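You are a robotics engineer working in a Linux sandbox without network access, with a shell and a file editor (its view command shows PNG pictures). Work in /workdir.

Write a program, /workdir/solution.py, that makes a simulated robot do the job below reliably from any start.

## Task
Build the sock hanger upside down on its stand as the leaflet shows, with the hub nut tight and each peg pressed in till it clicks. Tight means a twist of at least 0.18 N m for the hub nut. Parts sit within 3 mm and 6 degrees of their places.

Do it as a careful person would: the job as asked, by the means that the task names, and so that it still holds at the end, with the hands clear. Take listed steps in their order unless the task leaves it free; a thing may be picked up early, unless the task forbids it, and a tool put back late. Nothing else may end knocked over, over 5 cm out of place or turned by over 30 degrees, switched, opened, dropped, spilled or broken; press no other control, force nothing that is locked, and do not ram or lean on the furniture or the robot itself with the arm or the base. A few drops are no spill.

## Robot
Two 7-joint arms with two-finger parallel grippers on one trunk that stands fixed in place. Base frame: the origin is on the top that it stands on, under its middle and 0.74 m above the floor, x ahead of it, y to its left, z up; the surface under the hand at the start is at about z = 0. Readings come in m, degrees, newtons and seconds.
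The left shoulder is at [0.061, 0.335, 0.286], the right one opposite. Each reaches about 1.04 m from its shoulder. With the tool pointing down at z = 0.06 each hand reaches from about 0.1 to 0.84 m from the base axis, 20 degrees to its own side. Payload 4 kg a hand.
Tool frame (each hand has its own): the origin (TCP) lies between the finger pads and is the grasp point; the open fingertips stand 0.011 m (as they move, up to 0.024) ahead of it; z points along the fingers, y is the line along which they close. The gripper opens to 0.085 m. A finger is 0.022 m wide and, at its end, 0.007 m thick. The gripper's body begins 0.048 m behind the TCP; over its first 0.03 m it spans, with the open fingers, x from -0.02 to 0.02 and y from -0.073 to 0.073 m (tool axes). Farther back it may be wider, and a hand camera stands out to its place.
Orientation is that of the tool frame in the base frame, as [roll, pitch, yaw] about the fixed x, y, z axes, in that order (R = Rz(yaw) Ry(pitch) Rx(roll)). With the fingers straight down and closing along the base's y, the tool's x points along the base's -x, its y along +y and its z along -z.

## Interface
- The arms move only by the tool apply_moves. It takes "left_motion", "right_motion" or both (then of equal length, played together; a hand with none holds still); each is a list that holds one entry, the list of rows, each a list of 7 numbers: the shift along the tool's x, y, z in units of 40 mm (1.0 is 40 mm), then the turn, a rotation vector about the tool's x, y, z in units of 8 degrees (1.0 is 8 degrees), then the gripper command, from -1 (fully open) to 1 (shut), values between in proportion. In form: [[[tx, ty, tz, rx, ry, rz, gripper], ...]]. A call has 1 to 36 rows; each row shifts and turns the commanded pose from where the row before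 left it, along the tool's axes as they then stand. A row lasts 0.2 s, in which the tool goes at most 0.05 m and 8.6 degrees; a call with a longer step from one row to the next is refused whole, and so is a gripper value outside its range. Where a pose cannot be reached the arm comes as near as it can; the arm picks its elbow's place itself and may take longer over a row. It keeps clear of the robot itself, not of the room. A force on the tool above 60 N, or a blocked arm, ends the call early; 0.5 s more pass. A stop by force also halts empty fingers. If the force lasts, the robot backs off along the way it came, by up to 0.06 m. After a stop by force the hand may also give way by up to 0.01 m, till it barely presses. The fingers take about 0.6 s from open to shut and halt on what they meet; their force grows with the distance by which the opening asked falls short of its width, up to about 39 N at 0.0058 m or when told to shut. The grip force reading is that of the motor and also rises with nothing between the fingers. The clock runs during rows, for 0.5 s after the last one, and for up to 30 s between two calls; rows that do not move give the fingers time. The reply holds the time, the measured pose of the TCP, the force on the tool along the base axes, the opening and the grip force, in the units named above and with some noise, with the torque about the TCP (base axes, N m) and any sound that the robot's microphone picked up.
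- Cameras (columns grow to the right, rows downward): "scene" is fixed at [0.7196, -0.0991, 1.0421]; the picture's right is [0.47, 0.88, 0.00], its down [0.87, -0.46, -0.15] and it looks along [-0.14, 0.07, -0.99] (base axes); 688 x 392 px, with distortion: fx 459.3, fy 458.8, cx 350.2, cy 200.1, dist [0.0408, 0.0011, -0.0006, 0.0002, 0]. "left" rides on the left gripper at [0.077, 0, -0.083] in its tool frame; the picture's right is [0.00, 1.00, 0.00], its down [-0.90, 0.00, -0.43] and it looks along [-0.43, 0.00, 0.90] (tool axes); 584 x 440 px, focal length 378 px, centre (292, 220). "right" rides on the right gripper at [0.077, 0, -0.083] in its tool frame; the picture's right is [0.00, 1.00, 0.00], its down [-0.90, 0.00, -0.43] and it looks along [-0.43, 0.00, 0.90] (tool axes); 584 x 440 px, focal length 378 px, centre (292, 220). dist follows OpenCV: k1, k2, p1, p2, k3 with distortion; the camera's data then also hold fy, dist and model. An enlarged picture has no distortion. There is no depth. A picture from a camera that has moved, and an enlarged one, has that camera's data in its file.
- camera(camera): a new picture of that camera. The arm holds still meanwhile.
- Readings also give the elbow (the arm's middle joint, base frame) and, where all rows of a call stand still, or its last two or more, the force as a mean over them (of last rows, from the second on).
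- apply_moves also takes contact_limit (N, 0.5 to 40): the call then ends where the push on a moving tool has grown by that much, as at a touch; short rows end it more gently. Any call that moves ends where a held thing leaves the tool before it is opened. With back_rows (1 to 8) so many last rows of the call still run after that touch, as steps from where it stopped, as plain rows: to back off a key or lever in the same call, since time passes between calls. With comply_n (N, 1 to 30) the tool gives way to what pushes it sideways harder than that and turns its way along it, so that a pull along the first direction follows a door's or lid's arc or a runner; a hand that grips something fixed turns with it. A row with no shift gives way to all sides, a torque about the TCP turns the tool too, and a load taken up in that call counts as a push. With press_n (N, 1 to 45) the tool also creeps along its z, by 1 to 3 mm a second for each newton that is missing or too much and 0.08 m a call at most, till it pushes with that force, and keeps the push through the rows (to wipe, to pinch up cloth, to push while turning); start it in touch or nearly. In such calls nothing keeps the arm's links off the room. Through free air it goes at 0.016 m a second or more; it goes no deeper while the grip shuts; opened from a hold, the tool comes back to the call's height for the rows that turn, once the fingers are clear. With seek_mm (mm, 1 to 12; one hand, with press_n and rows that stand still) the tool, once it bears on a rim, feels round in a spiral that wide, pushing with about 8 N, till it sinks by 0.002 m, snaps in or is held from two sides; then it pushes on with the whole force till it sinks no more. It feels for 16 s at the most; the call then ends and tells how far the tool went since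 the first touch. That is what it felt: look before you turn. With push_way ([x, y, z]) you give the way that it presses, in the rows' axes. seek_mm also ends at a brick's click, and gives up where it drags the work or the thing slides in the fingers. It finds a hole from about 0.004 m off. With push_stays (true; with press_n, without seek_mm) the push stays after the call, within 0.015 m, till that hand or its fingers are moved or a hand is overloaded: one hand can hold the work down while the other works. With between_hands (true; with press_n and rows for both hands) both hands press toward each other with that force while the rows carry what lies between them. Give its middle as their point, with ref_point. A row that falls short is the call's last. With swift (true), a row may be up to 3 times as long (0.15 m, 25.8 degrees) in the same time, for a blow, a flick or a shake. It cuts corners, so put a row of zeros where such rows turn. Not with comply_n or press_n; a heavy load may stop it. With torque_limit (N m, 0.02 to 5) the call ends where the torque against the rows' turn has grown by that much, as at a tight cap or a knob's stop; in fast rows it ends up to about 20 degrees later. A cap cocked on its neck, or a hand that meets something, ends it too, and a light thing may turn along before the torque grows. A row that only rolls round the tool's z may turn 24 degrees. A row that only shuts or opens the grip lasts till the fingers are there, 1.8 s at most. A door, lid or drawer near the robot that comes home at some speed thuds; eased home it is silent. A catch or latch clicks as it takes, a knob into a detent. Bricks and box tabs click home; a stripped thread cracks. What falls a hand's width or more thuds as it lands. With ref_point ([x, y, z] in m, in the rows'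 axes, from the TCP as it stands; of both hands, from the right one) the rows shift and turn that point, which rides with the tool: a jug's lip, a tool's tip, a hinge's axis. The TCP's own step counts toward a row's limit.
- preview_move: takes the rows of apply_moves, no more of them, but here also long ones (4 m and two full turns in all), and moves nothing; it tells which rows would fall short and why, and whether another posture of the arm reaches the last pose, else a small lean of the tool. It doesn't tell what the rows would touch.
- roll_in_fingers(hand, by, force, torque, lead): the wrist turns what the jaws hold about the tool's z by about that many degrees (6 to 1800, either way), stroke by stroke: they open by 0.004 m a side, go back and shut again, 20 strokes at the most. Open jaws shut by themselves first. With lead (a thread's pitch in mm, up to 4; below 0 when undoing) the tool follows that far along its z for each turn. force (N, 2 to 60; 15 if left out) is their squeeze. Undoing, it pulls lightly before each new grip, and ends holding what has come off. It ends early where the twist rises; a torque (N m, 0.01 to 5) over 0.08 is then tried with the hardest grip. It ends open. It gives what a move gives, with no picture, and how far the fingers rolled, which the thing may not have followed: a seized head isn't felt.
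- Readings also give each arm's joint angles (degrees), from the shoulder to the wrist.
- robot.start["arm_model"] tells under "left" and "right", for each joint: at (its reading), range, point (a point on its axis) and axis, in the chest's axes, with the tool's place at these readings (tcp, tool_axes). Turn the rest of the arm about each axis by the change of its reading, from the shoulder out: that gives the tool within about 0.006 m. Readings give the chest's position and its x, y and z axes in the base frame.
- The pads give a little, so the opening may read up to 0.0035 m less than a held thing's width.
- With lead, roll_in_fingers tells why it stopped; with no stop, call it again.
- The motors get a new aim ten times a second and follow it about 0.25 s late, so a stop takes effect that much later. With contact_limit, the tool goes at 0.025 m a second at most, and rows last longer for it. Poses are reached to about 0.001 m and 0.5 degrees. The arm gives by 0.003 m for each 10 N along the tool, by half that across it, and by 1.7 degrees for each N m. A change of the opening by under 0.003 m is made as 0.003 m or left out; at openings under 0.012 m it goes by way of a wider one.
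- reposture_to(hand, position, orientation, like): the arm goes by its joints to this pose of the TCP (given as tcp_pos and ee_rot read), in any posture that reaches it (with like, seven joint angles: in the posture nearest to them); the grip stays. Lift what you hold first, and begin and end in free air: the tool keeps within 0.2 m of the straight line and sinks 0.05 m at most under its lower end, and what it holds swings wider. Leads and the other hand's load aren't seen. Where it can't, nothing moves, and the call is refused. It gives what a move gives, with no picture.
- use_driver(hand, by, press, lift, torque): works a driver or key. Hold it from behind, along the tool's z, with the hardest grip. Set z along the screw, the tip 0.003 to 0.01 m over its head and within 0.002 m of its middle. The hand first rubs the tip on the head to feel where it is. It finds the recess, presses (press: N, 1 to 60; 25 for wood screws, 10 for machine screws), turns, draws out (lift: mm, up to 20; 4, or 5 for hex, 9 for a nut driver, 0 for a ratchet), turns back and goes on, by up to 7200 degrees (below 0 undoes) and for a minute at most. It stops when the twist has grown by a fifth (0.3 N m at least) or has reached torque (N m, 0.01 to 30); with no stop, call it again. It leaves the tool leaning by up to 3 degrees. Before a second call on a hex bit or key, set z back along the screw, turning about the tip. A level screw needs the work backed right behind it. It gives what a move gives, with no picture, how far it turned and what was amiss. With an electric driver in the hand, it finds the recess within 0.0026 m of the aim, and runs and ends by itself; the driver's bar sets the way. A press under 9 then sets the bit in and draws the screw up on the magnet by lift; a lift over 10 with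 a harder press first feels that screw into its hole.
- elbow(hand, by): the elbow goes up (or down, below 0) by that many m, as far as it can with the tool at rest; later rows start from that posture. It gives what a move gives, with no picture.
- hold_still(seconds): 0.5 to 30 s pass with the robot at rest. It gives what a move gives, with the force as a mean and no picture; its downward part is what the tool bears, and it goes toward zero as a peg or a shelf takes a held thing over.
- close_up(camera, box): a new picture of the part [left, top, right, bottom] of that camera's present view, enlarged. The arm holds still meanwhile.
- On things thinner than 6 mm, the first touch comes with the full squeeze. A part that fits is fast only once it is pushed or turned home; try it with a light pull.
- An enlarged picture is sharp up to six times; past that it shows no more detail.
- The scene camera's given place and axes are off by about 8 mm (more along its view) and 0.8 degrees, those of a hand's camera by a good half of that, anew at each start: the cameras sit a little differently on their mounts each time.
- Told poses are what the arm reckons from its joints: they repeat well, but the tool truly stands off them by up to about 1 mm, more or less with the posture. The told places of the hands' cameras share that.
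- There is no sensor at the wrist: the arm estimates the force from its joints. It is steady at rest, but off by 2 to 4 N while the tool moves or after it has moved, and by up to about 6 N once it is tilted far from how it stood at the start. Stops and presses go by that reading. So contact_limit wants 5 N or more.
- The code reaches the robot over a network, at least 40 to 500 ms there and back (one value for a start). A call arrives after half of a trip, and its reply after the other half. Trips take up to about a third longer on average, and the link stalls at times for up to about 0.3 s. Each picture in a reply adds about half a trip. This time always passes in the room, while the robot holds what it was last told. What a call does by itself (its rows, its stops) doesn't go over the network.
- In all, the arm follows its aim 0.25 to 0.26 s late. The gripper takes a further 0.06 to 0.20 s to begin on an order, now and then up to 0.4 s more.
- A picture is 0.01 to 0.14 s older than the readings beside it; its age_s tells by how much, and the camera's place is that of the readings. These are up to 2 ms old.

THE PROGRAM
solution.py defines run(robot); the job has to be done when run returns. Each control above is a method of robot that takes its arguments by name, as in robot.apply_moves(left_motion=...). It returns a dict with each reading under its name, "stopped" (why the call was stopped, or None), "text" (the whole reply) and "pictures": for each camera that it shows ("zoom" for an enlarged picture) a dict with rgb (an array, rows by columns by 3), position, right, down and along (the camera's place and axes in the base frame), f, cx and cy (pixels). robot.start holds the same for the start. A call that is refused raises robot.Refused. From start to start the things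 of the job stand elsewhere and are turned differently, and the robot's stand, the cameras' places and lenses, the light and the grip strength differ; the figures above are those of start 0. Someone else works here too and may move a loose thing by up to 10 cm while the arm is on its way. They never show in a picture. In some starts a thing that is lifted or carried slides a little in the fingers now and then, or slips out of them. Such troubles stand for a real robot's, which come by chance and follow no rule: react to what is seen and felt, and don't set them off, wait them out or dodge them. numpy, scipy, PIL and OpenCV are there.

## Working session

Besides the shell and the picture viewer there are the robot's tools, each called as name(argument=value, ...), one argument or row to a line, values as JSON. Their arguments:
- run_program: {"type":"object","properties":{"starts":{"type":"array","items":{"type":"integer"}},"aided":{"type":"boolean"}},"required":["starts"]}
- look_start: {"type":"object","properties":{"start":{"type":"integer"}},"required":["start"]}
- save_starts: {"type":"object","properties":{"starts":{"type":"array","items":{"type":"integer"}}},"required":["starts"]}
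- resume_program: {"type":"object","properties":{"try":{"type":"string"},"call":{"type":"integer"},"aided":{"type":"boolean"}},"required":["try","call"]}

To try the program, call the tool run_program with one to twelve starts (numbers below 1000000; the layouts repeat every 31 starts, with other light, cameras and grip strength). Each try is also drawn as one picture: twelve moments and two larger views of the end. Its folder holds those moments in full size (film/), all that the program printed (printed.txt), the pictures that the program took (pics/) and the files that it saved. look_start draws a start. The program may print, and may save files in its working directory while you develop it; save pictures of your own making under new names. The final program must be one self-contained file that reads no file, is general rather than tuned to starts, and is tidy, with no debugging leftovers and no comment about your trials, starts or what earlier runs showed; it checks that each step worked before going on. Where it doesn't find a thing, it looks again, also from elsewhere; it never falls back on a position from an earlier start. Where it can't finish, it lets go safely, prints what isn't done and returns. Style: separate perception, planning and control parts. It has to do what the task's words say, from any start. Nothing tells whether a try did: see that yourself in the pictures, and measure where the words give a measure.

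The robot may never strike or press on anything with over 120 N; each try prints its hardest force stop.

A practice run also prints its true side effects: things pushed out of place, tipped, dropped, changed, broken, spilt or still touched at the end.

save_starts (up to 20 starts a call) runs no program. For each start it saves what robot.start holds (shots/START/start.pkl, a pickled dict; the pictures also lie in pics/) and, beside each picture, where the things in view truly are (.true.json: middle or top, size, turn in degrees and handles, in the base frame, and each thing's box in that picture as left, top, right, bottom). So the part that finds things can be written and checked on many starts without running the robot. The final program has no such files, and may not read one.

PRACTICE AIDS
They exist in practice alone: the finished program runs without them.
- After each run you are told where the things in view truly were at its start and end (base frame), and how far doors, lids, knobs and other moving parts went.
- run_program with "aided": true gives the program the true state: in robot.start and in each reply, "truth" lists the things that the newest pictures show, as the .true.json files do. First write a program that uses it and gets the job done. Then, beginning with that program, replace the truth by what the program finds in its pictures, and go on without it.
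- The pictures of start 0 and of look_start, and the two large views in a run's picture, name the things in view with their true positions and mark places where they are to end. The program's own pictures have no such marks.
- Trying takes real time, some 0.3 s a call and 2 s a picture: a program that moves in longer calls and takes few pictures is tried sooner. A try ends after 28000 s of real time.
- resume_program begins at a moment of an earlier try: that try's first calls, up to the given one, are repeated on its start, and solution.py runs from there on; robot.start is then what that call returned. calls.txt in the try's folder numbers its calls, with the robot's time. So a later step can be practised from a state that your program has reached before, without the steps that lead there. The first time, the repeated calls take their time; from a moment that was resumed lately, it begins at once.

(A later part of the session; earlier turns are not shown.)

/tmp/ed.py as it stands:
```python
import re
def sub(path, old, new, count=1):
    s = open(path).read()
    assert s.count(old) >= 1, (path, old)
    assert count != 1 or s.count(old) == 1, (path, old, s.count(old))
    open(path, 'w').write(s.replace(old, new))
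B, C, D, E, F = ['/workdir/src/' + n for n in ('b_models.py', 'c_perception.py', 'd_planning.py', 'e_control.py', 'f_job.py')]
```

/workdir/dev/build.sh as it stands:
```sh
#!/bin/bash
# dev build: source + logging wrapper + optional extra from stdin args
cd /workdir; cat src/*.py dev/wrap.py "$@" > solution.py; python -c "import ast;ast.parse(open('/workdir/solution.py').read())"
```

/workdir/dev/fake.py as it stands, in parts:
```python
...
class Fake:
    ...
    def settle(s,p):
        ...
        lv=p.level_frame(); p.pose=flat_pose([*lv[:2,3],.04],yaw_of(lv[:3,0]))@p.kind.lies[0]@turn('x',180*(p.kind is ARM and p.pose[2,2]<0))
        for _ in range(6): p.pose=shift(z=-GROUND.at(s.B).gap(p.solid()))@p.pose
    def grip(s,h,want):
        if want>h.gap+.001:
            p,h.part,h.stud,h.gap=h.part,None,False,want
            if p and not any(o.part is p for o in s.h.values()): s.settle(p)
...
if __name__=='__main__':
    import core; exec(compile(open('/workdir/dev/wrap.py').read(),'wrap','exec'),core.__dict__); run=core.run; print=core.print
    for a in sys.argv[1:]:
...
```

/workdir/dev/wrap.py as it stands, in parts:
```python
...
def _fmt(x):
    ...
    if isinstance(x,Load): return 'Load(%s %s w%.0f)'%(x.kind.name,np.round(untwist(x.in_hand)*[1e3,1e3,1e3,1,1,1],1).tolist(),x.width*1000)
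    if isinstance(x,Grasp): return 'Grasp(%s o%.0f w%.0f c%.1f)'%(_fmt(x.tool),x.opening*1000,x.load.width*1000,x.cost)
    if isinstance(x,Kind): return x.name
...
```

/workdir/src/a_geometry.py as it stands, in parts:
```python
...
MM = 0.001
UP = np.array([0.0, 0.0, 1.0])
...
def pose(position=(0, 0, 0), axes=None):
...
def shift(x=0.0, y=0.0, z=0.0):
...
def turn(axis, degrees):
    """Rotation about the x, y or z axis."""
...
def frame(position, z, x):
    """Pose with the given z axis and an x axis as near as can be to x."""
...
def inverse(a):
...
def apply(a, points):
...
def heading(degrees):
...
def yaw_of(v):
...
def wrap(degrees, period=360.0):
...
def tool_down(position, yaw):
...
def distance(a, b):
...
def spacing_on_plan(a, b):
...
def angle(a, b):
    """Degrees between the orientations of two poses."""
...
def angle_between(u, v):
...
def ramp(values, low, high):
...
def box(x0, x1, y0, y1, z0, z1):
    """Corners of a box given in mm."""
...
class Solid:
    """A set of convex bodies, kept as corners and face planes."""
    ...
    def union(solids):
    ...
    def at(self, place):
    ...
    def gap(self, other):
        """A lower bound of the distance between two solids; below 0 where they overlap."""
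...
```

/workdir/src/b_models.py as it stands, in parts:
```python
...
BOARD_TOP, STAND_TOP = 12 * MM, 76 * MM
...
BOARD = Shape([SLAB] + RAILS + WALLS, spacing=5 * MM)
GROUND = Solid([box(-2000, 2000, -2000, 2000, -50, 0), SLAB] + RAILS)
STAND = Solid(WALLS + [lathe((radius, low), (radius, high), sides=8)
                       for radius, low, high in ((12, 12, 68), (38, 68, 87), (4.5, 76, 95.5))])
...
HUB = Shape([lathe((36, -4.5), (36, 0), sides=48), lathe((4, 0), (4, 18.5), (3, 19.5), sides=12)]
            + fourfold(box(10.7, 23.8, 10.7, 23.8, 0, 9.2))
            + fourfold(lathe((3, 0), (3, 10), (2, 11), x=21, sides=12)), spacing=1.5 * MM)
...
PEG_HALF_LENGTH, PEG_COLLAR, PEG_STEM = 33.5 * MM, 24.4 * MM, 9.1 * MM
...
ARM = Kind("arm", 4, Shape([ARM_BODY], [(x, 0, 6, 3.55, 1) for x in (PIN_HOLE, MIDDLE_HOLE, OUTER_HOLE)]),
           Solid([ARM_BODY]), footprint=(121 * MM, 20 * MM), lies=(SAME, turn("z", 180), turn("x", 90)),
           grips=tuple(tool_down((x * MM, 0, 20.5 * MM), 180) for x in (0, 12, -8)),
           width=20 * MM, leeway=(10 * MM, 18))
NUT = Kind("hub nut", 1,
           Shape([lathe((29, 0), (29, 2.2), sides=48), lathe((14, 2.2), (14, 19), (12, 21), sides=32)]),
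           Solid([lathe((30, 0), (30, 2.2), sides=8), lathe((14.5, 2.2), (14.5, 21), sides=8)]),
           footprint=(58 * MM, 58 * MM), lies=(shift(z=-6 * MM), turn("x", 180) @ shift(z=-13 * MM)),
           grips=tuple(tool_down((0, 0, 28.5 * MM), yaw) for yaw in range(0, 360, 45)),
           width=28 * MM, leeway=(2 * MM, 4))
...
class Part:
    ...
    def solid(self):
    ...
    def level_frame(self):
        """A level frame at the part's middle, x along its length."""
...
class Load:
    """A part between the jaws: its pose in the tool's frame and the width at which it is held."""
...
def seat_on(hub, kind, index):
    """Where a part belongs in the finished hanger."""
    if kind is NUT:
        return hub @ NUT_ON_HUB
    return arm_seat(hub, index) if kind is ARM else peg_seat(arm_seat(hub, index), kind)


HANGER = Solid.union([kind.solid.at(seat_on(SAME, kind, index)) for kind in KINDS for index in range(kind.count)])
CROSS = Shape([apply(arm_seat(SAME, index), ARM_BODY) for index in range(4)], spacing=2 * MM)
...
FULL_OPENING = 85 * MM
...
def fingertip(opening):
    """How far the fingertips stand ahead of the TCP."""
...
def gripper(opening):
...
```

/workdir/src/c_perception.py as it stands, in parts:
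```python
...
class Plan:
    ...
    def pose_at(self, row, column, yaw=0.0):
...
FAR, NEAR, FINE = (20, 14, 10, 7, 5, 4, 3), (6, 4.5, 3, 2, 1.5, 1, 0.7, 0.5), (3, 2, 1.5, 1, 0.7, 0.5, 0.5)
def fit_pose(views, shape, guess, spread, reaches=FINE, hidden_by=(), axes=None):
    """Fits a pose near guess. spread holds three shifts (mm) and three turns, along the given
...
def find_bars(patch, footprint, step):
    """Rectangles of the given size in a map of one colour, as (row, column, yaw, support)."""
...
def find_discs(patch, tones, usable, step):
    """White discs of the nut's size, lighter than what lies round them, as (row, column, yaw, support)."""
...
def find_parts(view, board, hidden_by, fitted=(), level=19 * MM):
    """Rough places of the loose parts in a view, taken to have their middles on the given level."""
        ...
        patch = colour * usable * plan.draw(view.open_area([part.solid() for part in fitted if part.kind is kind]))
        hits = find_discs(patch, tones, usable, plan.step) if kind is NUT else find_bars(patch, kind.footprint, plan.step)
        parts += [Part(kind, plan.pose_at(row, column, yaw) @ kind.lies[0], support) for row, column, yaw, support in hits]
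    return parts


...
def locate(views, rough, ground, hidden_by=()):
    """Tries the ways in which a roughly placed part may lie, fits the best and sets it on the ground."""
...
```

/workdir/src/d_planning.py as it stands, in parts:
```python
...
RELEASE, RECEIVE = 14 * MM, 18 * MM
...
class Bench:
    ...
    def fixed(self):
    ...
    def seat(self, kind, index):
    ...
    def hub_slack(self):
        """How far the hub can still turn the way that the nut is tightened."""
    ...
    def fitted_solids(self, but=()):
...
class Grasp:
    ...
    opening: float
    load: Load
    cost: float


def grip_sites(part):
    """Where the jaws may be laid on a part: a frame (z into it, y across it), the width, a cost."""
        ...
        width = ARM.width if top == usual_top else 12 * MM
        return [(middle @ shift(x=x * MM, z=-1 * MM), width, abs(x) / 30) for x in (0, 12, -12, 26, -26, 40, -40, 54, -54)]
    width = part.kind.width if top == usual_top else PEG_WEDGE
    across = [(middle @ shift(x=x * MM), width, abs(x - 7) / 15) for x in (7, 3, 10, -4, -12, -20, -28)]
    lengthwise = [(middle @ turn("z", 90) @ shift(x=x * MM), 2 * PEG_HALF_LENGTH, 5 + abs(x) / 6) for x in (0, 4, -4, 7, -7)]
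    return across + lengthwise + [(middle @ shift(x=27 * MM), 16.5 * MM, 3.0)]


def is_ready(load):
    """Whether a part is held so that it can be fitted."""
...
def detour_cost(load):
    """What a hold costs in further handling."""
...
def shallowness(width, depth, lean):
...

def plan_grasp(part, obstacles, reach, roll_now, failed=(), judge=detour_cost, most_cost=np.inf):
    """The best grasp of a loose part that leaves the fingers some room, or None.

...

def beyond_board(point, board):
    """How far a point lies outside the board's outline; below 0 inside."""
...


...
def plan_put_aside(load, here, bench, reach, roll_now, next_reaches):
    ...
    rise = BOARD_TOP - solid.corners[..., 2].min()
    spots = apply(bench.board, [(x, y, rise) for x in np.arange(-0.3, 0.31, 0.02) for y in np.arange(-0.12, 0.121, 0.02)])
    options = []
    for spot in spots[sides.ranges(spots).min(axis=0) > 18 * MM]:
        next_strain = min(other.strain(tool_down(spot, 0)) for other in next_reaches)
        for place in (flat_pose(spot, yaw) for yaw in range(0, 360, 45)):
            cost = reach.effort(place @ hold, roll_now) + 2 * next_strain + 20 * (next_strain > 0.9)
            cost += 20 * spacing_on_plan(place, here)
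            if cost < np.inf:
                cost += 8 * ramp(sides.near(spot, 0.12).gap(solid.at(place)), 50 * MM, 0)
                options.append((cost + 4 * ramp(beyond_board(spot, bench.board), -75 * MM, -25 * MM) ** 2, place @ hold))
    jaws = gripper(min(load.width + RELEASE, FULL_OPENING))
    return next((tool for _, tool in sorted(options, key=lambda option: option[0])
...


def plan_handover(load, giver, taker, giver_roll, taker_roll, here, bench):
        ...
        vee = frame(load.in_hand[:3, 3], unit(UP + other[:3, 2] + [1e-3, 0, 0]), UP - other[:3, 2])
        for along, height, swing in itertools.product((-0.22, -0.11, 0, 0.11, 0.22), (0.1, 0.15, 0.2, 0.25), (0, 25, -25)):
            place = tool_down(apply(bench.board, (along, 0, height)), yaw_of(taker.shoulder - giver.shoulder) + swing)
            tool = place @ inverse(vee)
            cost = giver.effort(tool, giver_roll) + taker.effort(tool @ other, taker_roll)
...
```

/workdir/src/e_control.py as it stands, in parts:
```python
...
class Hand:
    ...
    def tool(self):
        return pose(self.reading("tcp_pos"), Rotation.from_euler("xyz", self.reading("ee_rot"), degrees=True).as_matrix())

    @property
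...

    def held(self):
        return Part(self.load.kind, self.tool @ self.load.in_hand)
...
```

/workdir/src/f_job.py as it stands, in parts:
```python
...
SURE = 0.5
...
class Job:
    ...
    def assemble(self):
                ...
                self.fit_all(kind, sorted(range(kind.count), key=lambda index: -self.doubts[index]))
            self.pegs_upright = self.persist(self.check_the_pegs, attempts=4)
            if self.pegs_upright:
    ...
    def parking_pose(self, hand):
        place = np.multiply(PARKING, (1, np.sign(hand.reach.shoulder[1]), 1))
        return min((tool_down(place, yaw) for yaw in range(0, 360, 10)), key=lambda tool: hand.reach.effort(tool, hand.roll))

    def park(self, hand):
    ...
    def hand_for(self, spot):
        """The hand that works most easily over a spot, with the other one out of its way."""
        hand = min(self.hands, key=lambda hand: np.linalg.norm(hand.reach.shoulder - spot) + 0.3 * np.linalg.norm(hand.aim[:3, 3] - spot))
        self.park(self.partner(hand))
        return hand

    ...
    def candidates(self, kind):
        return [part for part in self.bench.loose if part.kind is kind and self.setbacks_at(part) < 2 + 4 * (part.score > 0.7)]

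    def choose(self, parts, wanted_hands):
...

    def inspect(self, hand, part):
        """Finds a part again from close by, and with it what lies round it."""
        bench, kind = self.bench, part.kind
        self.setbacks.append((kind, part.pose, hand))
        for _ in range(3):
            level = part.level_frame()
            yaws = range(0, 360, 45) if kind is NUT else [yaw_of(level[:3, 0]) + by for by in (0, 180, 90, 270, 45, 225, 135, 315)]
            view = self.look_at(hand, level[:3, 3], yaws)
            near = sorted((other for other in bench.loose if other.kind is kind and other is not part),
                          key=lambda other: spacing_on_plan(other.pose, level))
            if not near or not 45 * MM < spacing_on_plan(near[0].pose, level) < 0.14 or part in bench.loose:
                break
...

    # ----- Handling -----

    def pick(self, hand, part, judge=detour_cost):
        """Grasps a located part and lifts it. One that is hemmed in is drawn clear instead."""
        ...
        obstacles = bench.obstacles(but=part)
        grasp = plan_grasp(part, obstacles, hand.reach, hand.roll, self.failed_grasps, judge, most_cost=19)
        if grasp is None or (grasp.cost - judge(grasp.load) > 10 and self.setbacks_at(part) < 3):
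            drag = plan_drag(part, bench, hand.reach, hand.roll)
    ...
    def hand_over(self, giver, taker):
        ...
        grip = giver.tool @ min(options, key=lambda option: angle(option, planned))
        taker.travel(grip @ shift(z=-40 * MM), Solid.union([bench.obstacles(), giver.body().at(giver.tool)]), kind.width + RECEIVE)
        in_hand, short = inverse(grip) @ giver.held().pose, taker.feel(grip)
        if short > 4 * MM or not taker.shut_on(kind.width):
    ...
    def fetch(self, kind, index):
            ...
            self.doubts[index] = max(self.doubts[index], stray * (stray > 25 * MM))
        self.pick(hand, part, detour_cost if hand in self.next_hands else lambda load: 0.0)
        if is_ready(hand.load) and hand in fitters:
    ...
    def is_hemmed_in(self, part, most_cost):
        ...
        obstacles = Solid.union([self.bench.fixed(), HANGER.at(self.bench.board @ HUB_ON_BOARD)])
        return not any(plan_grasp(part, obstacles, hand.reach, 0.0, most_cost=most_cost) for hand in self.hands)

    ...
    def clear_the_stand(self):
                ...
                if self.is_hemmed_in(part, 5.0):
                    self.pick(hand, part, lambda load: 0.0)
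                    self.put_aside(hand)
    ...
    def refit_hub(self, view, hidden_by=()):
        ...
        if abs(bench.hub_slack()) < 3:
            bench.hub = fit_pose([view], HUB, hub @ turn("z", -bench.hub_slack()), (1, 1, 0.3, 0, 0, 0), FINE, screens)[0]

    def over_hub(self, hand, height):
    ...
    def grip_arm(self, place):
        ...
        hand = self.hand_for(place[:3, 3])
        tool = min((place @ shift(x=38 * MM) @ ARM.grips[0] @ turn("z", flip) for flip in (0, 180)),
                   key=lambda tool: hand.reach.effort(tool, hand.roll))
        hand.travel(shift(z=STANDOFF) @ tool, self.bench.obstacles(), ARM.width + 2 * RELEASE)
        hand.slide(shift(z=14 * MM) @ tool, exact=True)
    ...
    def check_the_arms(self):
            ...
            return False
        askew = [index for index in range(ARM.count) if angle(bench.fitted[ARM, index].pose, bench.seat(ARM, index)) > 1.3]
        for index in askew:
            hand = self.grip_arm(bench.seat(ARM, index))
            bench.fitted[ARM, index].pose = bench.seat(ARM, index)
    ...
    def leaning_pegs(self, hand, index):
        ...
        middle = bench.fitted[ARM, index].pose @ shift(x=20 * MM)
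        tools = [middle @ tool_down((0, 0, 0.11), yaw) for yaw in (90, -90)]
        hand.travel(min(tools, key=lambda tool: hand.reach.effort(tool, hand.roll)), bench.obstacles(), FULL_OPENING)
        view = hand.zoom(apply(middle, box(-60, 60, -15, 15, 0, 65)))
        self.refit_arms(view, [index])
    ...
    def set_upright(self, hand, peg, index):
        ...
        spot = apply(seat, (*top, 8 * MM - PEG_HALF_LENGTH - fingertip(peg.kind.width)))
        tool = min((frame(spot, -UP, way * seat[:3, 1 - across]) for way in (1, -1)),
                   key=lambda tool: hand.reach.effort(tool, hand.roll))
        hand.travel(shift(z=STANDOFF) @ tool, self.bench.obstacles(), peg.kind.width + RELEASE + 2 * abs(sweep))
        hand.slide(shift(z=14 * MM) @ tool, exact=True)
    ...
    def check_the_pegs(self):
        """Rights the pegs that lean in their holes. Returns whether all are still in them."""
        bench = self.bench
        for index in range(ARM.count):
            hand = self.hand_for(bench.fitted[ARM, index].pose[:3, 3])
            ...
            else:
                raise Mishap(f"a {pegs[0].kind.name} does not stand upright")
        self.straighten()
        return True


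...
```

```bash
cd /workdir; cat > /tmp/e7.py <<'EOF'
exec(open('/tmp/ed.py').read())
sub(C,'''        hits = find_discs(patch, tones, usable, plan.step) if kind is NUT else find_bars(patch, kind.footprint, plan.step)
        parts += [Part(kind, plan.pose_at(row, column, yaw) @ kind.lies[0], support) for row, column, yaw, support in hits]
''','''        if kind is NUT:
            hits = find_discs(patch, tones, usable, plan.step)
        else:
            hits = find_bars(patch, kind.footprint, plan.step)
        parts += [Part(kind, plan.pose_at(*place) @ kind.lies[0], support) for *place, support in hits]
''')
sub(D,'''        return [(middle @ shift(x=x * MM, z=-1 * MM), width, abs(x) / 30) for x in (0, 12, -12, 26, -26, 40, -40, 54, -54)]
''','''        return [(middle @ shift(x=x * MM, z=-1 * MM), width, abs(x) / 30)
                for x in (0, 12, -12, 26, -26, 40, -40, 54, -54)]
''')
sub(D,'''    lengthwise = [(middle @ turn("z", 90) @ shift(x=x * MM), 2 * PEG_HALF_LENGTH, 5 + abs(x) / 6) for x in (0, 4, -4, 7, -7)]
    return across + lengthwise + [(middle @ shift(x=27 * MM), 16.5 * MM, 3.0)]
''','''    lengthwise = [(middle @ turn("z", 90) @ shift(x=x * MM), 2 * PEG_HALF_LENGTH, 5 + abs(x) / 6)
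                  for x in (0, 4, -4, 7, -7)]
    by_the_collar = (middle @ shift(x=27 * MM), 16.5 * MM, 3.0)
    return across + lengthwise + [by_the_collar]
''')
s=open(D).read()
a=s.index('def plan_grasp('); b=s.index('def beyond_board(')
s=s[:a]+'''def grasp_stances(part, reach, roll_now, failed):
    """Ways to set the fingertips on a part as (cost, tool, part in the tool's frame, width, lean), the best first.

    The tool may pitch about its closing line, and lean across a narrow part. A peg then rolls
    into line with the pads; an arm does not.
    """
    stances = []
    for (site, width, cost), flip, pitch, lean in itertools.product(
            grip_sites(part), (0, 180), (0, 14, -14, 28, -28), (0, 10, -10, 19, -19)):
        if lean and width > ARM.width:
            continue
        tilted = turn("y", pitch) @ shift(z=-fingertip(width))
        stance, as_held = (site @ turn("z", flip) @ turn("x", by) @ tilted for by in (lean, lean * (part.kind is ARM)))
        cost += abs(pitch) / 14 + abs(lean) / 6 + angle_between(stance[:3, 2], -UP) / 30
        cost += 3 * sum(distance(stance, tool) < 9 * MM and angle(stance, tool) < 8 for tool in failed)
        stances.append((cost + reach.effort(stance, roll_now), stance, inverse(as_held) @ part.pose, width, lean))
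    return sorted(stances, key=lambda option: option[0])


def plan_grasp(part, obstacles, reach, roll_now, most_cost, failed=(), for_fitting=True):
    """The best grasp of a loose part that leaves the fingers some room, or None."""
    obstacles = obstacles.near(part.pose[:3, 3], 0.25)
    with_part = Solid.union([obstacles, part.solid()])
    best = None
    for cost, stance, in_hand, width, lean in grasp_stances(part, reach, roll_now, failed):
        if cost >= most_cost:
            break
        if obstacles.gap(gripper(width + 4 * MM).at(shift(z=4 * MM) @ stance @ shift(z=-1.5 * MM))) < 1.2 * MM:
            continue
        detour = detour_cost(Load(part.kind, shift(z=-4 * MM) @ in_hand, width)) if for_fitting else 0.0
        for depth, slack in itertools.product((4.5, 2.5, 0.5, -1.5), (14, 9, 6, 4)):
            total = cost + detour + shallowness(width, depth, lean)
            if total + (5 - min(slack / 2, 5)) ** 2 / 2 >= most_cost:
                continue
            tool, opening = stance @ shift(z=depth * MM), width + slack * MM
            jaws = gripper(opening)
            room = min(with_part.gap(jaws.at(shift(z=4 * MM) @ tool)) / MM, 5.0)
            total += (5 - room) ** 2 / 2
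            if (room >= 1.2 and total < most_cost and obstacles.gap(gripper(width).at(tool)) > 0.5 * MM
                    and all(with_part.gap(jaws.at(tool @ shift(z=-back * MM))) > 0.5 * MM for back in (0, 15, 35, 60))):
                load = Load(part.kind, shift(z=-depth * MM) @ in_hand, width)
                best, most_cost = Grasp(tool, opening, load, total - detour), total
    return best


'''+s[b:]
open(D,'w').write(s)
sub(D,'''    load: Load
    cost: float
''','''    load: Load
    difficulty: float
''')
sub(D,'''    spots = apply(bench.board, [(x, y, rise) for x in np.arange(-0.3, 0.31, 0.02) for y in np.arange(-0.12, 0.121, 0.02)])
''','''    grid = itertools.product(np.arange(-0.3, 0.31, 0.02), np.arange(-0.12, 0.121, 0.02), [rise])
    spots = apply(bench.board, list(grid))
''')
sub(D,'''        for place in (flat_pose(spot, yaw) for yaw in range(0, 360, 45)):
            cost = reach.effort(place @ hold, roll_now) + 2 * next_strain + 20 * (next_strain > 0.9)
            cost += 20 * spacing_on_plan(place, here)
            if cost < np.inf:
                cost += 8 * ramp(sides.near(spot, 0.12).gap(solid.at(place)), 50 * MM, 0)
                options.append((cost + 4 * ramp(beyond_board(spot, bench.board), -75 * MM, -25 * MM) ** 2, place @ hold))
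''','''        spot_cost = (2 * next_strain + 20 * (next_strain > 0.9) + 20 * spacing_on_plan(pose(spot), here)
                     + 4 * ramp(beyond_board(spot, bench.board), -75 * MM, -25 * MM) ** 2)
        for place in (flat_pose(spot, yaw) for yaw in range(0, 360, 45)):
            effort = reach.effort(place @ hold, roll_now)
            if effort < np.inf:
                crowding = ramp(sides.near(spot, 0.12).gap(solid.at(place)), 50 * MM, 0)
                options.append((spot_cost + effort + 8 * crowding, place @ hold))
''')
sub(D,'''        for along, height, swing in itertools.product((-0.22, -0.11, 0, 0.11, 0.22), (0.1, 0.15, 0.2, 0.25), (0, 25, -25)):
''','''        for along, height, swing in itertools.product(
                (-0.22, -0.11, 0, 0.11, 0.22), (0.1, 0.15, 0.2, 0.25), (0, 25, -25)):
''')
sub(E,'''        return pose(self.reading("tcp_pos"), Rotation.from_euler("xyz", self.reading("ee_rot"), degrees=True).as_matrix())
''','''        axes = Rotation.from_euler("xyz", self.reading("ee_rot"), degrees=True).as_matrix()
        return pose(self.reading("tcp_pos"), axes)
''')
sub(E,'''    def held(self):''','''    def easiest(self, tools):
        """Of several tool poses, the one that this arm takes most easily."""
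        return min(tools, key=lambda tool: self.reach.effort(tool, self.roll))

    def held(self):''')
sub(F,'''        return min((tool_down(place, yaw) for yaw in range(0, 360, 10)), key=lambda tool: hand.reach.effort(tool, hand.roll))
''','''        return hand.easiest(tool_down(place, yaw) for yaw in range(0, 360, 10))
''')
sub(F,'''        tool = min((place @ shift(x=38 * MM) @ ARM.grips[0] @ turn("z", flip) for flip in (0, 180)),
                   key=lambda tool: hand.reach.effort(tool, hand.roll))
''','''        tool = hand.easiest(place @ shift(x=38 * MM) @ ARM.grips[0] @ turn("z", flip) for flip in (0, 180))
''')
sub(F,'''        tools = [middle @ tool_down((0, 0, 0.11), yaw) for yaw in (90, -90)]
        hand.travel(min(tools, key=lambda tool: hand.reach.effort(tool, hand.roll)), bench.obstacles(), FULL_OPENING)
''','''        tool = hand.easiest(middle @ tool_down((0, 0, 0.11), yaw) for yaw in (90, -90))
        hand.travel(tool, bench.obstacles(), FULL_OPENING)
''')
sub(F,'''        tool = min((frame(spot, -UP, way * seat[:3, 1 - across]) for way in (1, -1)),
                   key=lambda tool: hand.reach.effort(tool, hand.roll))
''','''        tool = hand.easiest(frame(spot, -UP, way * seat[:3, 1 - across]) for way in (1, -1))
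''')
sub(F,'''        hand = min(self.hands, key=lambda hand: np.linalg.norm(hand.reach.shoulder - spot) + 0.3 * np.linalg.norm(hand.aim[:3, 3] - spot))
''','''        hand = min(self.hands, key=lambda hand: np.linalg.norm(hand.reach.shoulder - spot)
                   + 0.3 * np.linalg.norm(hand.aim[:3, 3] - spot))
''')
sub(F,'''        return [part for part in self.bench.loose if part.kind is kind and self.setbacks_at(part) < 2 + 4 * (part.score > 0.7)]
''','''        """The loose parts of a kind, without those that have been gone for too often in vain."""
        return [part for part in self.bench.loose
                if part.kind is kind and self.setbacks_at(part) < (6 if part.score > 0.7 else 2)]
''')
s=open(F).read()
a=s.index('    def inspect(self'); b=s.index('    # ----- Handling -----')
s=s[:a]+'''    def home_in(self, hand, part):
        """Looks at a part from close by, following it if it has moved. Returns the view and the place looked at."""
        loose, kind = self.bench.loose, part.kind
        for _ in range(3):
            level = part.level_frame()
            turns = (0, 180, 90, 270, 45, 225, 135, 315)
            view = self.look_at(hand, level[:3, 3], np.add(turns, yaw_of(level[:3, 0]) * (kind is not NUT)))
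            loose = self.bench.loose
            near = sorted((other for other in loose if other.kind is kind and other is not part),
                          key=lambda other: spacing_on_plan(other.pose, level))
            if not near or not 45 * MM < spacing_on_plan(near[0].pose, level) < 0.14 or part in loose:
                break
            part = near[0]
        return view, level

    def inspect(self, hand, part):
        """Locates a part exactly, and with it what lies round it. It may also lie on top of the hanger."""
        bench, kind = self.bench, part.kind
        self.setbacks.append((kind, part.pose, hand))
        view, level = self.home_in(hand, part)
        views = [view, hand.zoom(apply(level, box(-50, 50, -50, 50, 0, 0)), kind.footprint[0] / 5)]
        close = [other for other in bench.loose
                 if spacing_on_plan(other.pose, level) < (other.kind.footprint[0] + kind.footprint[0]) / 2 + 20 * MM]
        bench.loose = [other for other in bench.loose if other not in close]
        found = [other for other in self.settle(views, close) if other.kind is kind]
        if not found and spacing_on_plan(level, bench.hub) < 0.18:
            on_top = find_parts(view, bench.board, [], bench.fitted.values(), STAND_TOP + 16 * MM)
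            found = self.settle(views, [other for other in on_top
                                        if other.kind is kind and spacing_on_plan(other.pose, bench.hub) < 0.14])
        if not found:
            raise Mishap(f"the {kind.name} is not where it was seen")
        return min(found, key=lambda other: spacing_on_plan(other.pose, level))

    def settle(self, views, rough_parts):
        """Locates rough parts exactly and enters those that prove real. Returns them."""
        bench, found = self.bench, []
        screens = [STAND.at(bench.board)] + bench.fitted_solids()
        located = [locate(views, rough, bench.fixed(), screens) for rough in rough_parts]
        for part in sorted(located, key=lambda part: -part.score):
            others = [BOARD.solid.at(bench.board)] + bench.fitted_solids() + [other.solid() for other in found]
            if part.score > SURE and all(other.gap(part.solid()) > -5 * MM for other in others):
                found.append(part)
        bench.loose += found
        return found

'''+s[b:]
s=s.replace('''        loose, kind = self.bench.loose, part.kind
        for _ in range(3):
            level = part.level_frame()
            turns = (0, 180, 90, 270, 45, 225, 135, 315)
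            view = self.look_at(hand, level[:3, 3], np.add(turns, yaw_of(level[:3, 0]) * (kind is not NUT)))
            loose = self.bench.loose
            near = sorted((other for other in loose if other.kind is kind and other is not part),
                          key=lambda other: spacing_on_plan(other.pose, level))
            if not near or not 45 * MM < spacing_on_plan(near[0].pose, level) < 0.14 or part in loose:
''','''        bench, kind = self.bench, part.kind
        for _ in range(3):
            level = part.level_frame()
            along_first = yaw_of(level[:3, 0]) + np.array([0, 180, 90, 270, 45, 225, 135, 315])
            view = self.look_at(hand, level[:3, 3], range(0, 360, 45) if kind is NUT else along_first)
            near = sorted((other for other in bench.loose if other.kind is kind and other is not part),
                          key=lambda other: spacing_on_plan(other.pose, level))
            if not near or not 45 * MM < spacing_on_plan(near[0].pose, level) < 0.14 or part in bench.loose:
''')
open(F,'w').write(s)
sub(F,'''    def pick(self, hand, part, judge=detour_cost):''','''    def pick(self, hand, part, for_fitting):''')
sub(F,'''        grasp = plan_grasp(part, obstacles, hand.reach, hand.roll, self.failed_grasps, judge, most_cost=19)
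        if grasp is None or (grasp.cost - judge(grasp.load) > 10 and self.setbacks_at(part) < 3):''',
'''        grasp = plan_grasp(part, obstacles, hand.reach, hand.roll, 19, self.failed_grasps, for_fitting)
        if grasp is None or (grasp.difficulty > 10 and self.setbacks_at(part) < 3):''')
sub(F,'''self.pick(hand, part, detour_cost if hand in self.next_hands else lambda load: 0.0)''','''self.pick(hand, part, for_fitting=hand in self.next_hands)''')
sub(F,'''self.pick(hand, part, lambda load: 0.0)''','''self.pick(hand, part, for_fitting=False)''')
sub(F,'''plan_grasp(part, obstacles, hand.reach, 0.0, most_cost=most_cost)''','''plan_grasp(part, obstacles, hand.reach, 0.0, most_cost)''')
sub(F,'''        taker.travel(grip @ shift(z=-40 * MM), Solid.union([bench.obstacles(), giver.body().at(giver.tool)]), kind.width + RECEIVE)
''','''        obstacles = Solid.union([bench.obstacles(), giver.body().at(giver.tool)])
        taker.travel(grip @ shift(z=-40 * MM), obstacles, kind.width + RECEIVE)
''')
sub(F,'''            bench.hub = fit_pose([view], HUB, hub @ turn("z", -bench.hub_slack()), (1, 1, 0.3, 0, 0, 0), FINE, screens)[0]
''','''            at_stop = hub @ turn("z", -bench.hub_slack())
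            bench.hub, _ = fit_pose([view], HUB, at_stop, (1, 1, 0.3, 0, 0, 0), FINE, screens)
''')
sub(F,'''        askew = [index for index in range(ARM.count) if angle(bench.fitted[ARM, index].pose, bench.seat(ARM, index)) > 1.3]
''','''        askew = [index for index in range(ARM.count)
                 if angle(bench.fitted[ARM, index].pose, bench.seat(ARM, index)) > 1.3]
''')
sub('/workdir/dev/wrap.py','x.load.width*1000,x.cost)','x.load.width*1000,x.difficulty)')
sub('/workdir/dev/fake.py','''        for _ in range(6): p.pose=shift(z=-GROUND.at(s.B).gap(p.solid()))@p.pose
''','''        for _ in range(6): p.pose=shift(z=-GROUND.at(s.B).gap(p.solid()))@p.pose
        if STAND.at(s.B).gap(p.solid())<0:
            p.pose=next(Q for r in np.arange(.002,.08,.002) for y in range(0,360,30) for Q in [pose(heading(y)*r)@p.pose] if STAND.at(s.B).gap(p.kind.solid.at(Q))>0)
''')
EOF
python /tmp/e7.py; python dev/lint.py; cd dev;  (timeout 570 python fake.py 11t > /tmp/f3.txt 2>&1 &) ; timeout 570 python fake.py 5t > /tmp/f5.txt 2>&1; sleep 5; grep -v "q7\|slid$" /tmp/f3.txt | tail -n 45 | cut -c1-130;  grep -v "q7\|slid$" /tmp/f5.txt | tail -n 45 | cut -c1-130
```

```text
unused top ['run']
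unused def run
long []
[0 0s] ==== start 11t
[42 81s] Trying again: the yellow peg had to be drawn clear first.
[51 105s] Trying again: the yellow peg had to be drawn clear first.
[91 182s] Fitted arm 1 of 4.
[107 207s] Fitted arm 2 of 4.
[123 226s] Fitted arm 3 of 4.
[139 249s] Fitted arm 4 of 4.
[158 314s] Fitted hub nut 1 of 1.
[174 409s] The hub nut is tight.
[232 512s] Fitted yellow peg 1 of 4.
[257 553s]    ** call 257 dropped yellow peg
[257 555s] Trying again: the yellow peg slipped out of the right hand.
[284 600s] Fitted yellow peg 2 of 4.
[310 649s] Fitted yellow peg 3 of 4.
[320 682s] Trying again: the yellow peg had to be drawn clear first.
[348 738s] Fitted yellow peg 4 of 4.
[367 773s]    ** call 367 dropped red peg
[367 776s] Trying again: the red peg slipped out of the right hand.
[398 830s] Fitted red peg 1 of 4.
[428 878s]    ** call 428 moved red peg
[434 889s] Fitted red peg 2 of 4.
[460 930s]    ** call 460 dropped red peg
[460 932s] Trying again: the red peg slipped out of the right hand.
[487 979s] Fitted red peg 3 of 4.
[490 986s] Trying again: the red peg is not where it was seen.
[515 1045s] Fitted red peg 4 of 4.
[563 1096s] Trying again: a red peg does not stand upright.
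[611 1146s] Trying again: a red peg does not stand upright.
[659 1196s] Trying again: a red peg does not stand upright.
[707 1247s] Trying again: a red peg does not stand upright.
[707 1247s] Stopped because a red peg does not stand upright.
[708 1250s] Not done: see that all pegs stand upright.
calls 708, t 1250, cpu 173
[708 1250s] calls 708 t 1250 cpu 119 pics 157 seated 13
[215 463s]    ** call 215 moved yellow peg
[250 530s] Fitted yellow peg 1 of 4.
[275 569s] Fitted yellow peg 2 of 4.
[282 581s]    ** call 282 moved yellow peg
[283 583s]    !! call 283 left gripper hits yellow peg8 by 4 mm
[283 583s]    !! call 283 left gripper hits yellow peg8 by 4 mm
[285 585s]    !! call 285 left gripper hits yellow peg8 by 4 mm
[286 587s] Trying again: the fingers missed the yellow peg.
[297 601s]    ** call 297 dropped yellow peg
[297 601s] Trying again: the yellow peg does not sit in the left hand as it should.
[298 608s] Trying again: the yellow peg slipped out of the left hand.
[314 635s]    ** call 314 moved yellow peg
[324 656s] Fitted yellow peg 3 of 4.
[352 709s] Fitted yellow peg 4 of 4.
[358 716s]    ** call 358 moved red peg
[362 722s] Trying again: the fingers missed the red peg.
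[379 749s]    ** call 379 dropped red peg
[381 756s] Trying again: the red peg slipped out of the right hand.
[395 785s]    ** call 395 dropped red peg
[399 795s] Trying again: the right hand missed the red peg.
[409 821s] Trying again: the red peg had to be drawn clear first.
[434 867s] Fitted red peg 1 of 4.
[471 921s]    !! call 471 left load hits arm0
[471 921s]    !! call 471 left load hits arm0
[475 925s] Trying again: the red peg has slid in the fingers.
[501 973s]    ** call 501 dropped red peg
[501 975s] Trying again: the red peg slipped out of the right hand.
[506 982s] Trying again: the red peg is not where it was seen.
[510 1000s] Trying again: the red peg is not where it was seen.
[514 1014s] Trying again: the red peg is not where it was seen.
[522 1044s] Trying again: the red peg had to be drawn clear first.
[530 1059s]    !! call 530 left load hits red peg11
[539 1073s]    ** call 539 dropped red peg
[540 1079s] Trying again: the red peg slipped out of the right hand.
[552 1097s] Trying again: the red peg has slid too far to be passed over.
[581 1144s] Fitted red peg 2 of 4.
[589 1153s]    !! call 589 left load hits red peg11
[593 1157s]    ** call 593 dropped red peg
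[597 1167s] Trying again: the right hand missed the red peg.
[607 1184s]    !! call 607 left load hits red peg11
[624 1216s] Fitted red peg 3 of 4.
[653 1264s] Fitted red peg 4 of 4.
[664 1285s] The sock hanger is built.
calls 664, t 1285, cpu 228
[664 1285s] calls 664 t 1285 cpu 168 pics 187 seated 13
```

```bash
cd /workdir; cat > /tmp/e8.py <<'EOF'
exec(open('/tmp/ed.py').read())
sub(F,'''        """Rights the pegs that lean in their holes. Returns whether all are still in them."""
        bench = self.bench
''','''        """Rights the pegs that lean in their holes. Returns whether all are still in them."""
        bench, leaning = self.bench, []
''')
sub(F,'''            else:
                raise Mishap(f"a {pegs[0].kind.name} does not stand upright")
        self.straighten()
        return True''','''            leaning += pegs
        self.straighten()
        if leaning:
            raise Mishap(f"a {leaning[0].kind.name} does not stand upright")
        return True''')
sub(F,'self.persist(self.check_the_pegs, attempts=4)','self.persist(self.check_the_pegs, attempts=3)')
EOF
python /tmp/e8.py; python dev/lint.py; dev/build.sh
```

```text
unused top ['run']
unused def run
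long []
```

run_program(
  starts=[12,13,14,15],
)

```text
start 12: the program ran to its end; ended at 1133 s after 537 calls; force stops 0; side effects: none; picture: runs/023_start12/film.png
truly, at the start (base frame, m): hanger arm middle [0.602, -0.188, 0.018], turned -151.0 degrees; hanger arm middle [0.505, -0.197, 0.018], turned -92.0 degrees; hanger arm middle [0.383, -0.3, 0.018], turned 145.0 degrees; hanger arm middle [0.369, -0.189, 0.018], turned 131.0 degrees; swivel peg middle [0.572, 0.294, 0.019], turned 66.0 degrees; swivel peg middle [0.36, 0.22, 0.019], turned -44.0 degrees; swivel peg middle [0.469, -0.12, 0.019], turned -171.0 degrees; swivel peg middle [0.411, 0.134, 0.019], turned -177.0 degrees; swivel peg middle [0.536, 0.288, 0.019], turned -65.0 degrees; swivel peg middle [0.448, 0.303, 0.019], turned 26.0 degrees; swivel peg middle [0.399, -0.097, 0.019], turned 70.0 degrees; swivel peg middle [0.38, 0.291, 0.019], turned 159.0 degrees; hub nut middle [0.626, 0.099, 0.023], turned -107.0 degrees; hanger hub middle [0.505, -0.01, 0.055], turned 135.0 degrees; sock hanger leaflet middle [0.181, 0.046, 0.133], turned 97.0 degrees; hanger work board middle [0.505, -0.01, 0.038], turned 90.0 degrees
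truly, at the end (base frame, m): hanger arm middle [0.555, -0.06, 0.082], turned -44.0 degrees; hanger arm middle [0.454, -0.06, 0.082], turned -135.0 degrees; hanger arm middle [0.555, 0.041, 0.082], turned 45.0 degrees; hanger arm middle [0.454, 0.041, 0.082], turned 135.0 degrees; swivel peg middle [0.554, -0.058, 0.113], turned -44.0 degrees; swivel peg middle [0.421, -0.094, 0.113], turned -135.0 degrees; swivel peg middle [0.457, -0.058, 0.113], turned -135.0 degrees; swivel peg middle [0.421, 0.074, 0.113], turned 135.0 degrees; swivel peg middle [0.553, 0.038, 0.113], turned -135.0 degrees; swivel peg middle [0.589, -0.092, 0.113], turned 136.0 degrees; swivel peg middle [0.457, 0.038, 0.113], turned 136.0 degrees; swivel peg middle [0.589, 0.075, 0.113], turned -135.0 degrees; hub nut middle [0.504, -0.01, 0.098], turned -176.0 degrees
[89 190s] Trying again: the hub nut is not where it was seen.
[100 217s] Trying again: the hub nut is not where it was seen.
[140 296s] Fitted arm 1 of 4.
[161 333s] Fitted arm 2 of 4.
[179 359s] Fitted arm 3 of 4.
[197 390s] Fitted arm 4 of 4.
[219 473s] Fitted hub nut 1 of 1.
[237 598s] The hub nut is tight.
[252 622s] Trying again: the hub nut is not where it was seen.
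[292 701s] Fitted yellow peg 1 of 4.
[323 758s] Fitted yellow peg 2 of 4.
[337 782s] Trying again: the yellow peg has slid too far to be passed over.
[373 851s] Fitted yellow peg 3 of 4.
[404 901s] Fitted yellow peg 4 of 4.
[435 951s] Fitted red peg 1 of 4.
[464 1002s] Fitted red peg 2 of 4.
[495 1057s] Fitted red peg 3 of 4.
[526 1111s] Fitted red peg 4 of 4.
[537 1132s] The sock hanger is built.
calls 537, t 1132, cpu 109

start 13: the program ran to its end; ended at 1078 s after 500 calls; force stops 0; side effects: none; picture: runs/023_start13/film.png
truly, at the start (base frame, m): hanger arm middle [0.625, -0.202, 0.018], turned 133.0 degrees; hanger arm middle [0.443, -0.167, 0.018], turned -8.0 degrees; hanger arm middle [0.461, -0.318, 0.018], turned 111.0 degrees; hanger arm middle [0.34, -0.277, 0.018], turned -87.0 degrees; swivel peg middle [0.651, -0.033, 0.019], turned -169.0 degrees; swivel peg middle [0.546, 0.268, 0.019], turned -10.0 degrees; swivel peg middle [0.425, 0.011, 0.019], turned -70.0 degrees; swivel peg middle [0.33, 0.172, 0.015], turned -65.0 degrees; swivel peg middle [0.501, 0.118, 0.019], turned 140.0 degrees; swivel peg middle [0.322, 0.277, 0.014], turned 178.0 degrees; swivel peg middle [0.37, 0.154, 0.019], turned -13.0 degrees; swivel peg middle [0.479, 0.331, 0.019], turned -144.0 degrees; hub nut middle [0.676, 0.208, 0.021], turned -149.0 degrees; hanger hub middle [0.505, -0.01, 0.055], turned 135.0 degrees; sock hanger leaflet middle [0.172, 0.011, 0.133], turned 88.0 degrees; hanger work board middle [0.505, -0.01, 0.038], turned 90.0 degrees
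truly, at the end (base frame, m): hanger arm middle [0.556, 0.04, 0.082], turned 44.0 degrees; hanger arm middle [0.455, 0.041, 0.082], turned 135.0 degrees; hanger arm middle [0.454, -0.06, 0.082], turned -135.0 degrees; hanger arm middle [0.556, -0.06, 0.082], turned -44.0 degrees; swivel peg middle [0.457, -0.057, 0.113], turned -135.0 degrees; swivel peg middle [0.589, -0.092, 0.113], turned 135.0 degrees; swivel peg middle [0.553, -0.058, 0.113], turned 135.0 degrees; swivel peg middle [0.421, -0.093, 0.113], turned 45.0 degrees; swivel peg middle [0.457, 0.039, 0.113], turned 136.0 degrees; swivel peg middle [0.589, 0.072, 0.113], turned -135.0 degrees; swivel peg middle [0.554, 0.037, 0.113], turned -136.0 degrees; swivel peg middle [0.422, 0.075, 0.113], turned 135.0 degrees; hub nut middle [0.505, -0.01, 0.098], turned 85.0 degrees
[45 92s] Trying again: the hub nut is not where it was seen.
[56 119s] Trying again: the hub nut is not where it was seen.
[59 126s] Trying again: the hub nut is not where it was seen.
[97 200s] Fitted arm 1 of 4.
[117 238s] Fitted arm 2 of 4.
[136 272s] Fitted arm 3 of 4.
[157 310s] Fitted arm 4 of 4.
[171 335s] Trying again: the hub nut needs another grip.
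[197 430s] Fitted hub nut 1 of 1.
[214 553s] The hub nut is tight.
[230 579s] Trying again: the hub nut is not where it was seen.
[270 658s] Fitted yellow peg 1 of 4.
[302 712s] Fitted yellow peg 2 of 4.
[331 760s] Fitted yellow peg 3 of 4.
[362 821s] Fitted yellow peg 4 of 4.
[391 873s] Fitted red peg 1 of 4.
[421 924s] Fitted red peg 2 of 4.
[452 982s] Fitted red peg 3 of 4.
[457 992s] Trying again: the red peg is not where it was seen.
[489 1056s] Fitted red peg 4 of 4.
[500 1077s] The sock hanger is built.
calls 500, t 1077, cpu 109

start 14: the program ran to its end; ended at 144 s after 77 calls; force stops 0; side effects: none; picture: runs/023_start14/film.png
truly, at the start (base frame, m): hanger arm middle [0.626, -0.217, 0.018], turned -87.0 degrees; hanger arm middle [0.399, -0.201, 0.018], turned -142.0 degrees; hanger arm middle [0.48, -0.194, 0.018], turned -93.0 degrees; hanger arm middle [0.346, -0.29, 0.018], turned -9.0 degrees; swivel peg middle [0.652, 0.05, 0.019], turned 98.0 degrees; swivel peg middle [0.698, 0.21, 0.008], turned -6.0 degrees; swivel peg middle [0.667, 0.132, 0.019], turned -141.0 degrees; swivel peg middle [0.415, 0.106, 0.019], turned 149.0 degrees; swivel peg middle [0.407, -0.084, 0.019], turned -128.0 degrees; swivel peg middle [0.496, 0.322, 0.019], turned -177.0 degrees; swivel peg middle [0.551, 0.084, 0.019], turned -99.0 degrees; swivel peg middle [0.37, 0.304, 0.019], turned -128.0 degrees; hub nut middle [0.668, -0.084, 0.023], turned -160.0 degrees; hanger hub middle [0.505, -0.01, 0.055], turned 135.0 degrees; hanger work board middle [0.505, -0.01, 0.038], turned 90.0 degrees; sock hanger leaflet middle [0.176, 0.033, 0.133], turned 85.0 degrees
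truly, at the end (base frame, m): hanger arm middle [0.626, -0.217, 0.018], turned -87.0 degrees; hanger arm middle [0.399, -0.201, 0.018], turned -142.0 degrees; hanger arm middle [0.48, -0.194, 0.018], turned -93.0 degrees; hanger arm middle [0.346, -0.29, 0.018], turned -9.0 degrees; swivel peg middle [0.652, 0.05, 0.019], turned 98.0 degrees; swivel peg middle [0.698, 0.21, 0.008], turned -6.0 degrees; swivel peg middle [0.667, 0.132, 0.019], turned -141.0 degrees; swivel peg middle [0.415, 0.106, 0.019], turned 149.0 degrees; swivel peg middle [0.407, -0.084, 0.019], turned -128.0 degrees; swivel peg middle [0.496, 0.322, 0.019], turned -177.0 degrees; swivel peg middle [0.551, 0.084, 0.019], turned -99.0 degrees; swivel peg middle [0.37, 0.304, 0.019], turned -128.0 degrees; hub nut middle [0.668, -0.084, 0.023], turned -160.0 degrees
[20 40s] Trying again: the right camera did not find the stand.
[28 55s] Trying again: the right camera did not find the stand.
[36 69s] Trying again: the right camera did not find the stand.
[44 83s] Trying again: the right camera did not find the stand.
[52 97s] Trying again: the right camera did not find the stand.
[60 111s] Trying again: the right camera did not find the stand.
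[68 125s] Trying again: the right camera did not find the stand.
[76 140s] Trying again: the right camera did not find the stand.
[76 140s] Stopped because the right camera did not find the stand.
[77 144s] Not done: fit 4 x arm, fit 1 x hub nut, fit 4 x yellow peg, fit 4 x red peg, tighten the hub nut, see that all pegs stand upright.
calls 77, t 144, cpu 14

start 15: the program ran to its end; ended at 1096 s after 507 calls; force stops 0; side effects: none; picture: runs/023_start15/film.png
truly, at the start (base frame, m): hanger arm middle [0.582, -0.28, 0.018], turned -89.0 degrees; hanger arm middle [0.573, -0.181, 0.018], turned 170.0 degrees; hanger arm middle [0.46, -0.219, 0.018], turned 90.0 degrees; hanger arm middle [0.375, -0.287, 0.018], turned 46.0 degrees; swivel peg middle [0.527, 0.087, 0.019], turned 106.0 degrees; swivel peg middle [0.585, -0.039, 0.019], turned 79.0 degrees; swivel peg middle [0.665, 0.256, 0.019], turned -149.0 degrees; swivel peg middle [0.565, 0.322, 0.019], turned 95.0 degrees; swivel peg middle [0.647, 0.177, 0.019], turned -133.0 degrees; swivel peg middle [0.511, 0.297, 0.019], turned 55.0 degrees; swivel peg middle [0.364, 0.204, 0.019], turned 176.0 degrees; swivel peg middle [0.318, 0.243, 0.007], turned 101.0 degrees; hub nut middle [0.362, -0.103, 0.023], turned -81.0 degrees; hanger hub middle [0.505, -0.01, 0.055], turned 135.0 degrees; hanger work board middle [0.505, -0.01, 0.038], turned 90.0 degrees; sock hanger leaflet middle [0.187, -0.03, 0.133], turned 92.0 degrees
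truly, at the end (base frame, m): hanger arm middle [0.453, -0.06, 0.082], turned -134.0 degrees; hanger arm middle [0.454, 0.042, 0.082], turned 135.0 degrees; hanger arm middle [0.555, -0.06, 0.082], turned -45.0 degrees; hanger arm middle [0.555, 0.041, 0.082], turned 45.0 degrees; swivel peg middle [0.456, 0.039, 0.113], turned 136.0 degrees; swivel peg middle [0.588, 0.074, 0.113], turned -135.0 degrees; swivel peg middle [0.552, -0.057, 0.113], turned 134.0 degrees; swivel peg middle [0.421, -0.094, 0.113], turned 46.0 degrees; swivel peg middle [0.456, -0.058, 0.113], turned 46.0 degrees; swivel peg middle [0.588, -0.092, 0.113], turned 135.0 degrees; swivel peg middle [0.552, 0.038, 0.113], turned -135.0 degrees; swivel peg middle [0.422, 0.074, 0.113], turned 134.0 degrees; hub nut middle [0.504, -0.01, 0.098], turned -158.0 degrees
[45 95s] Trying again: the hub nut is not where it was seen.
[59 127s] Trying again: the hub nut is not where it was seen.
[94 194s] Fitted arm 1 of 4.
[112 227s] Fitted arm 2 of 4.
[131 260s] Fitted arm 3 of 4.
[150 290s] Fitted arm 4 of 4.
[157 304s] Trying again: the hub nut is not where it was seen.
[164 319s] Trying again: the hub nut is not where it was seen.
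[167 325s] Trying again: the hub nut is not where it was seen.
[170 331s] Trying again: the hub nut is not where it was seen.
[196 420s] Fitted hub nut 1 of 1.
[232 627s] The hub nut is tight.
[283 717s] Fitted yellow peg 1 of 4.
[313 766s] Fitted yellow peg 2 of 4.
[345 817s] Fitted yellow peg 3 of 4.
[376 869s] Fitted yellow peg 4 of 4.
[407 921s] Fitted red peg 1 of 4.
[435 974s] Fitted red peg 2 of 4.
[466 1026s] Fitted red peg 3 of 4.
[495 1074s] Fitted red peg 4 of 4.
[507 1096s] The sock hanger is built.
calls 507, t 1096, cpu 101
```

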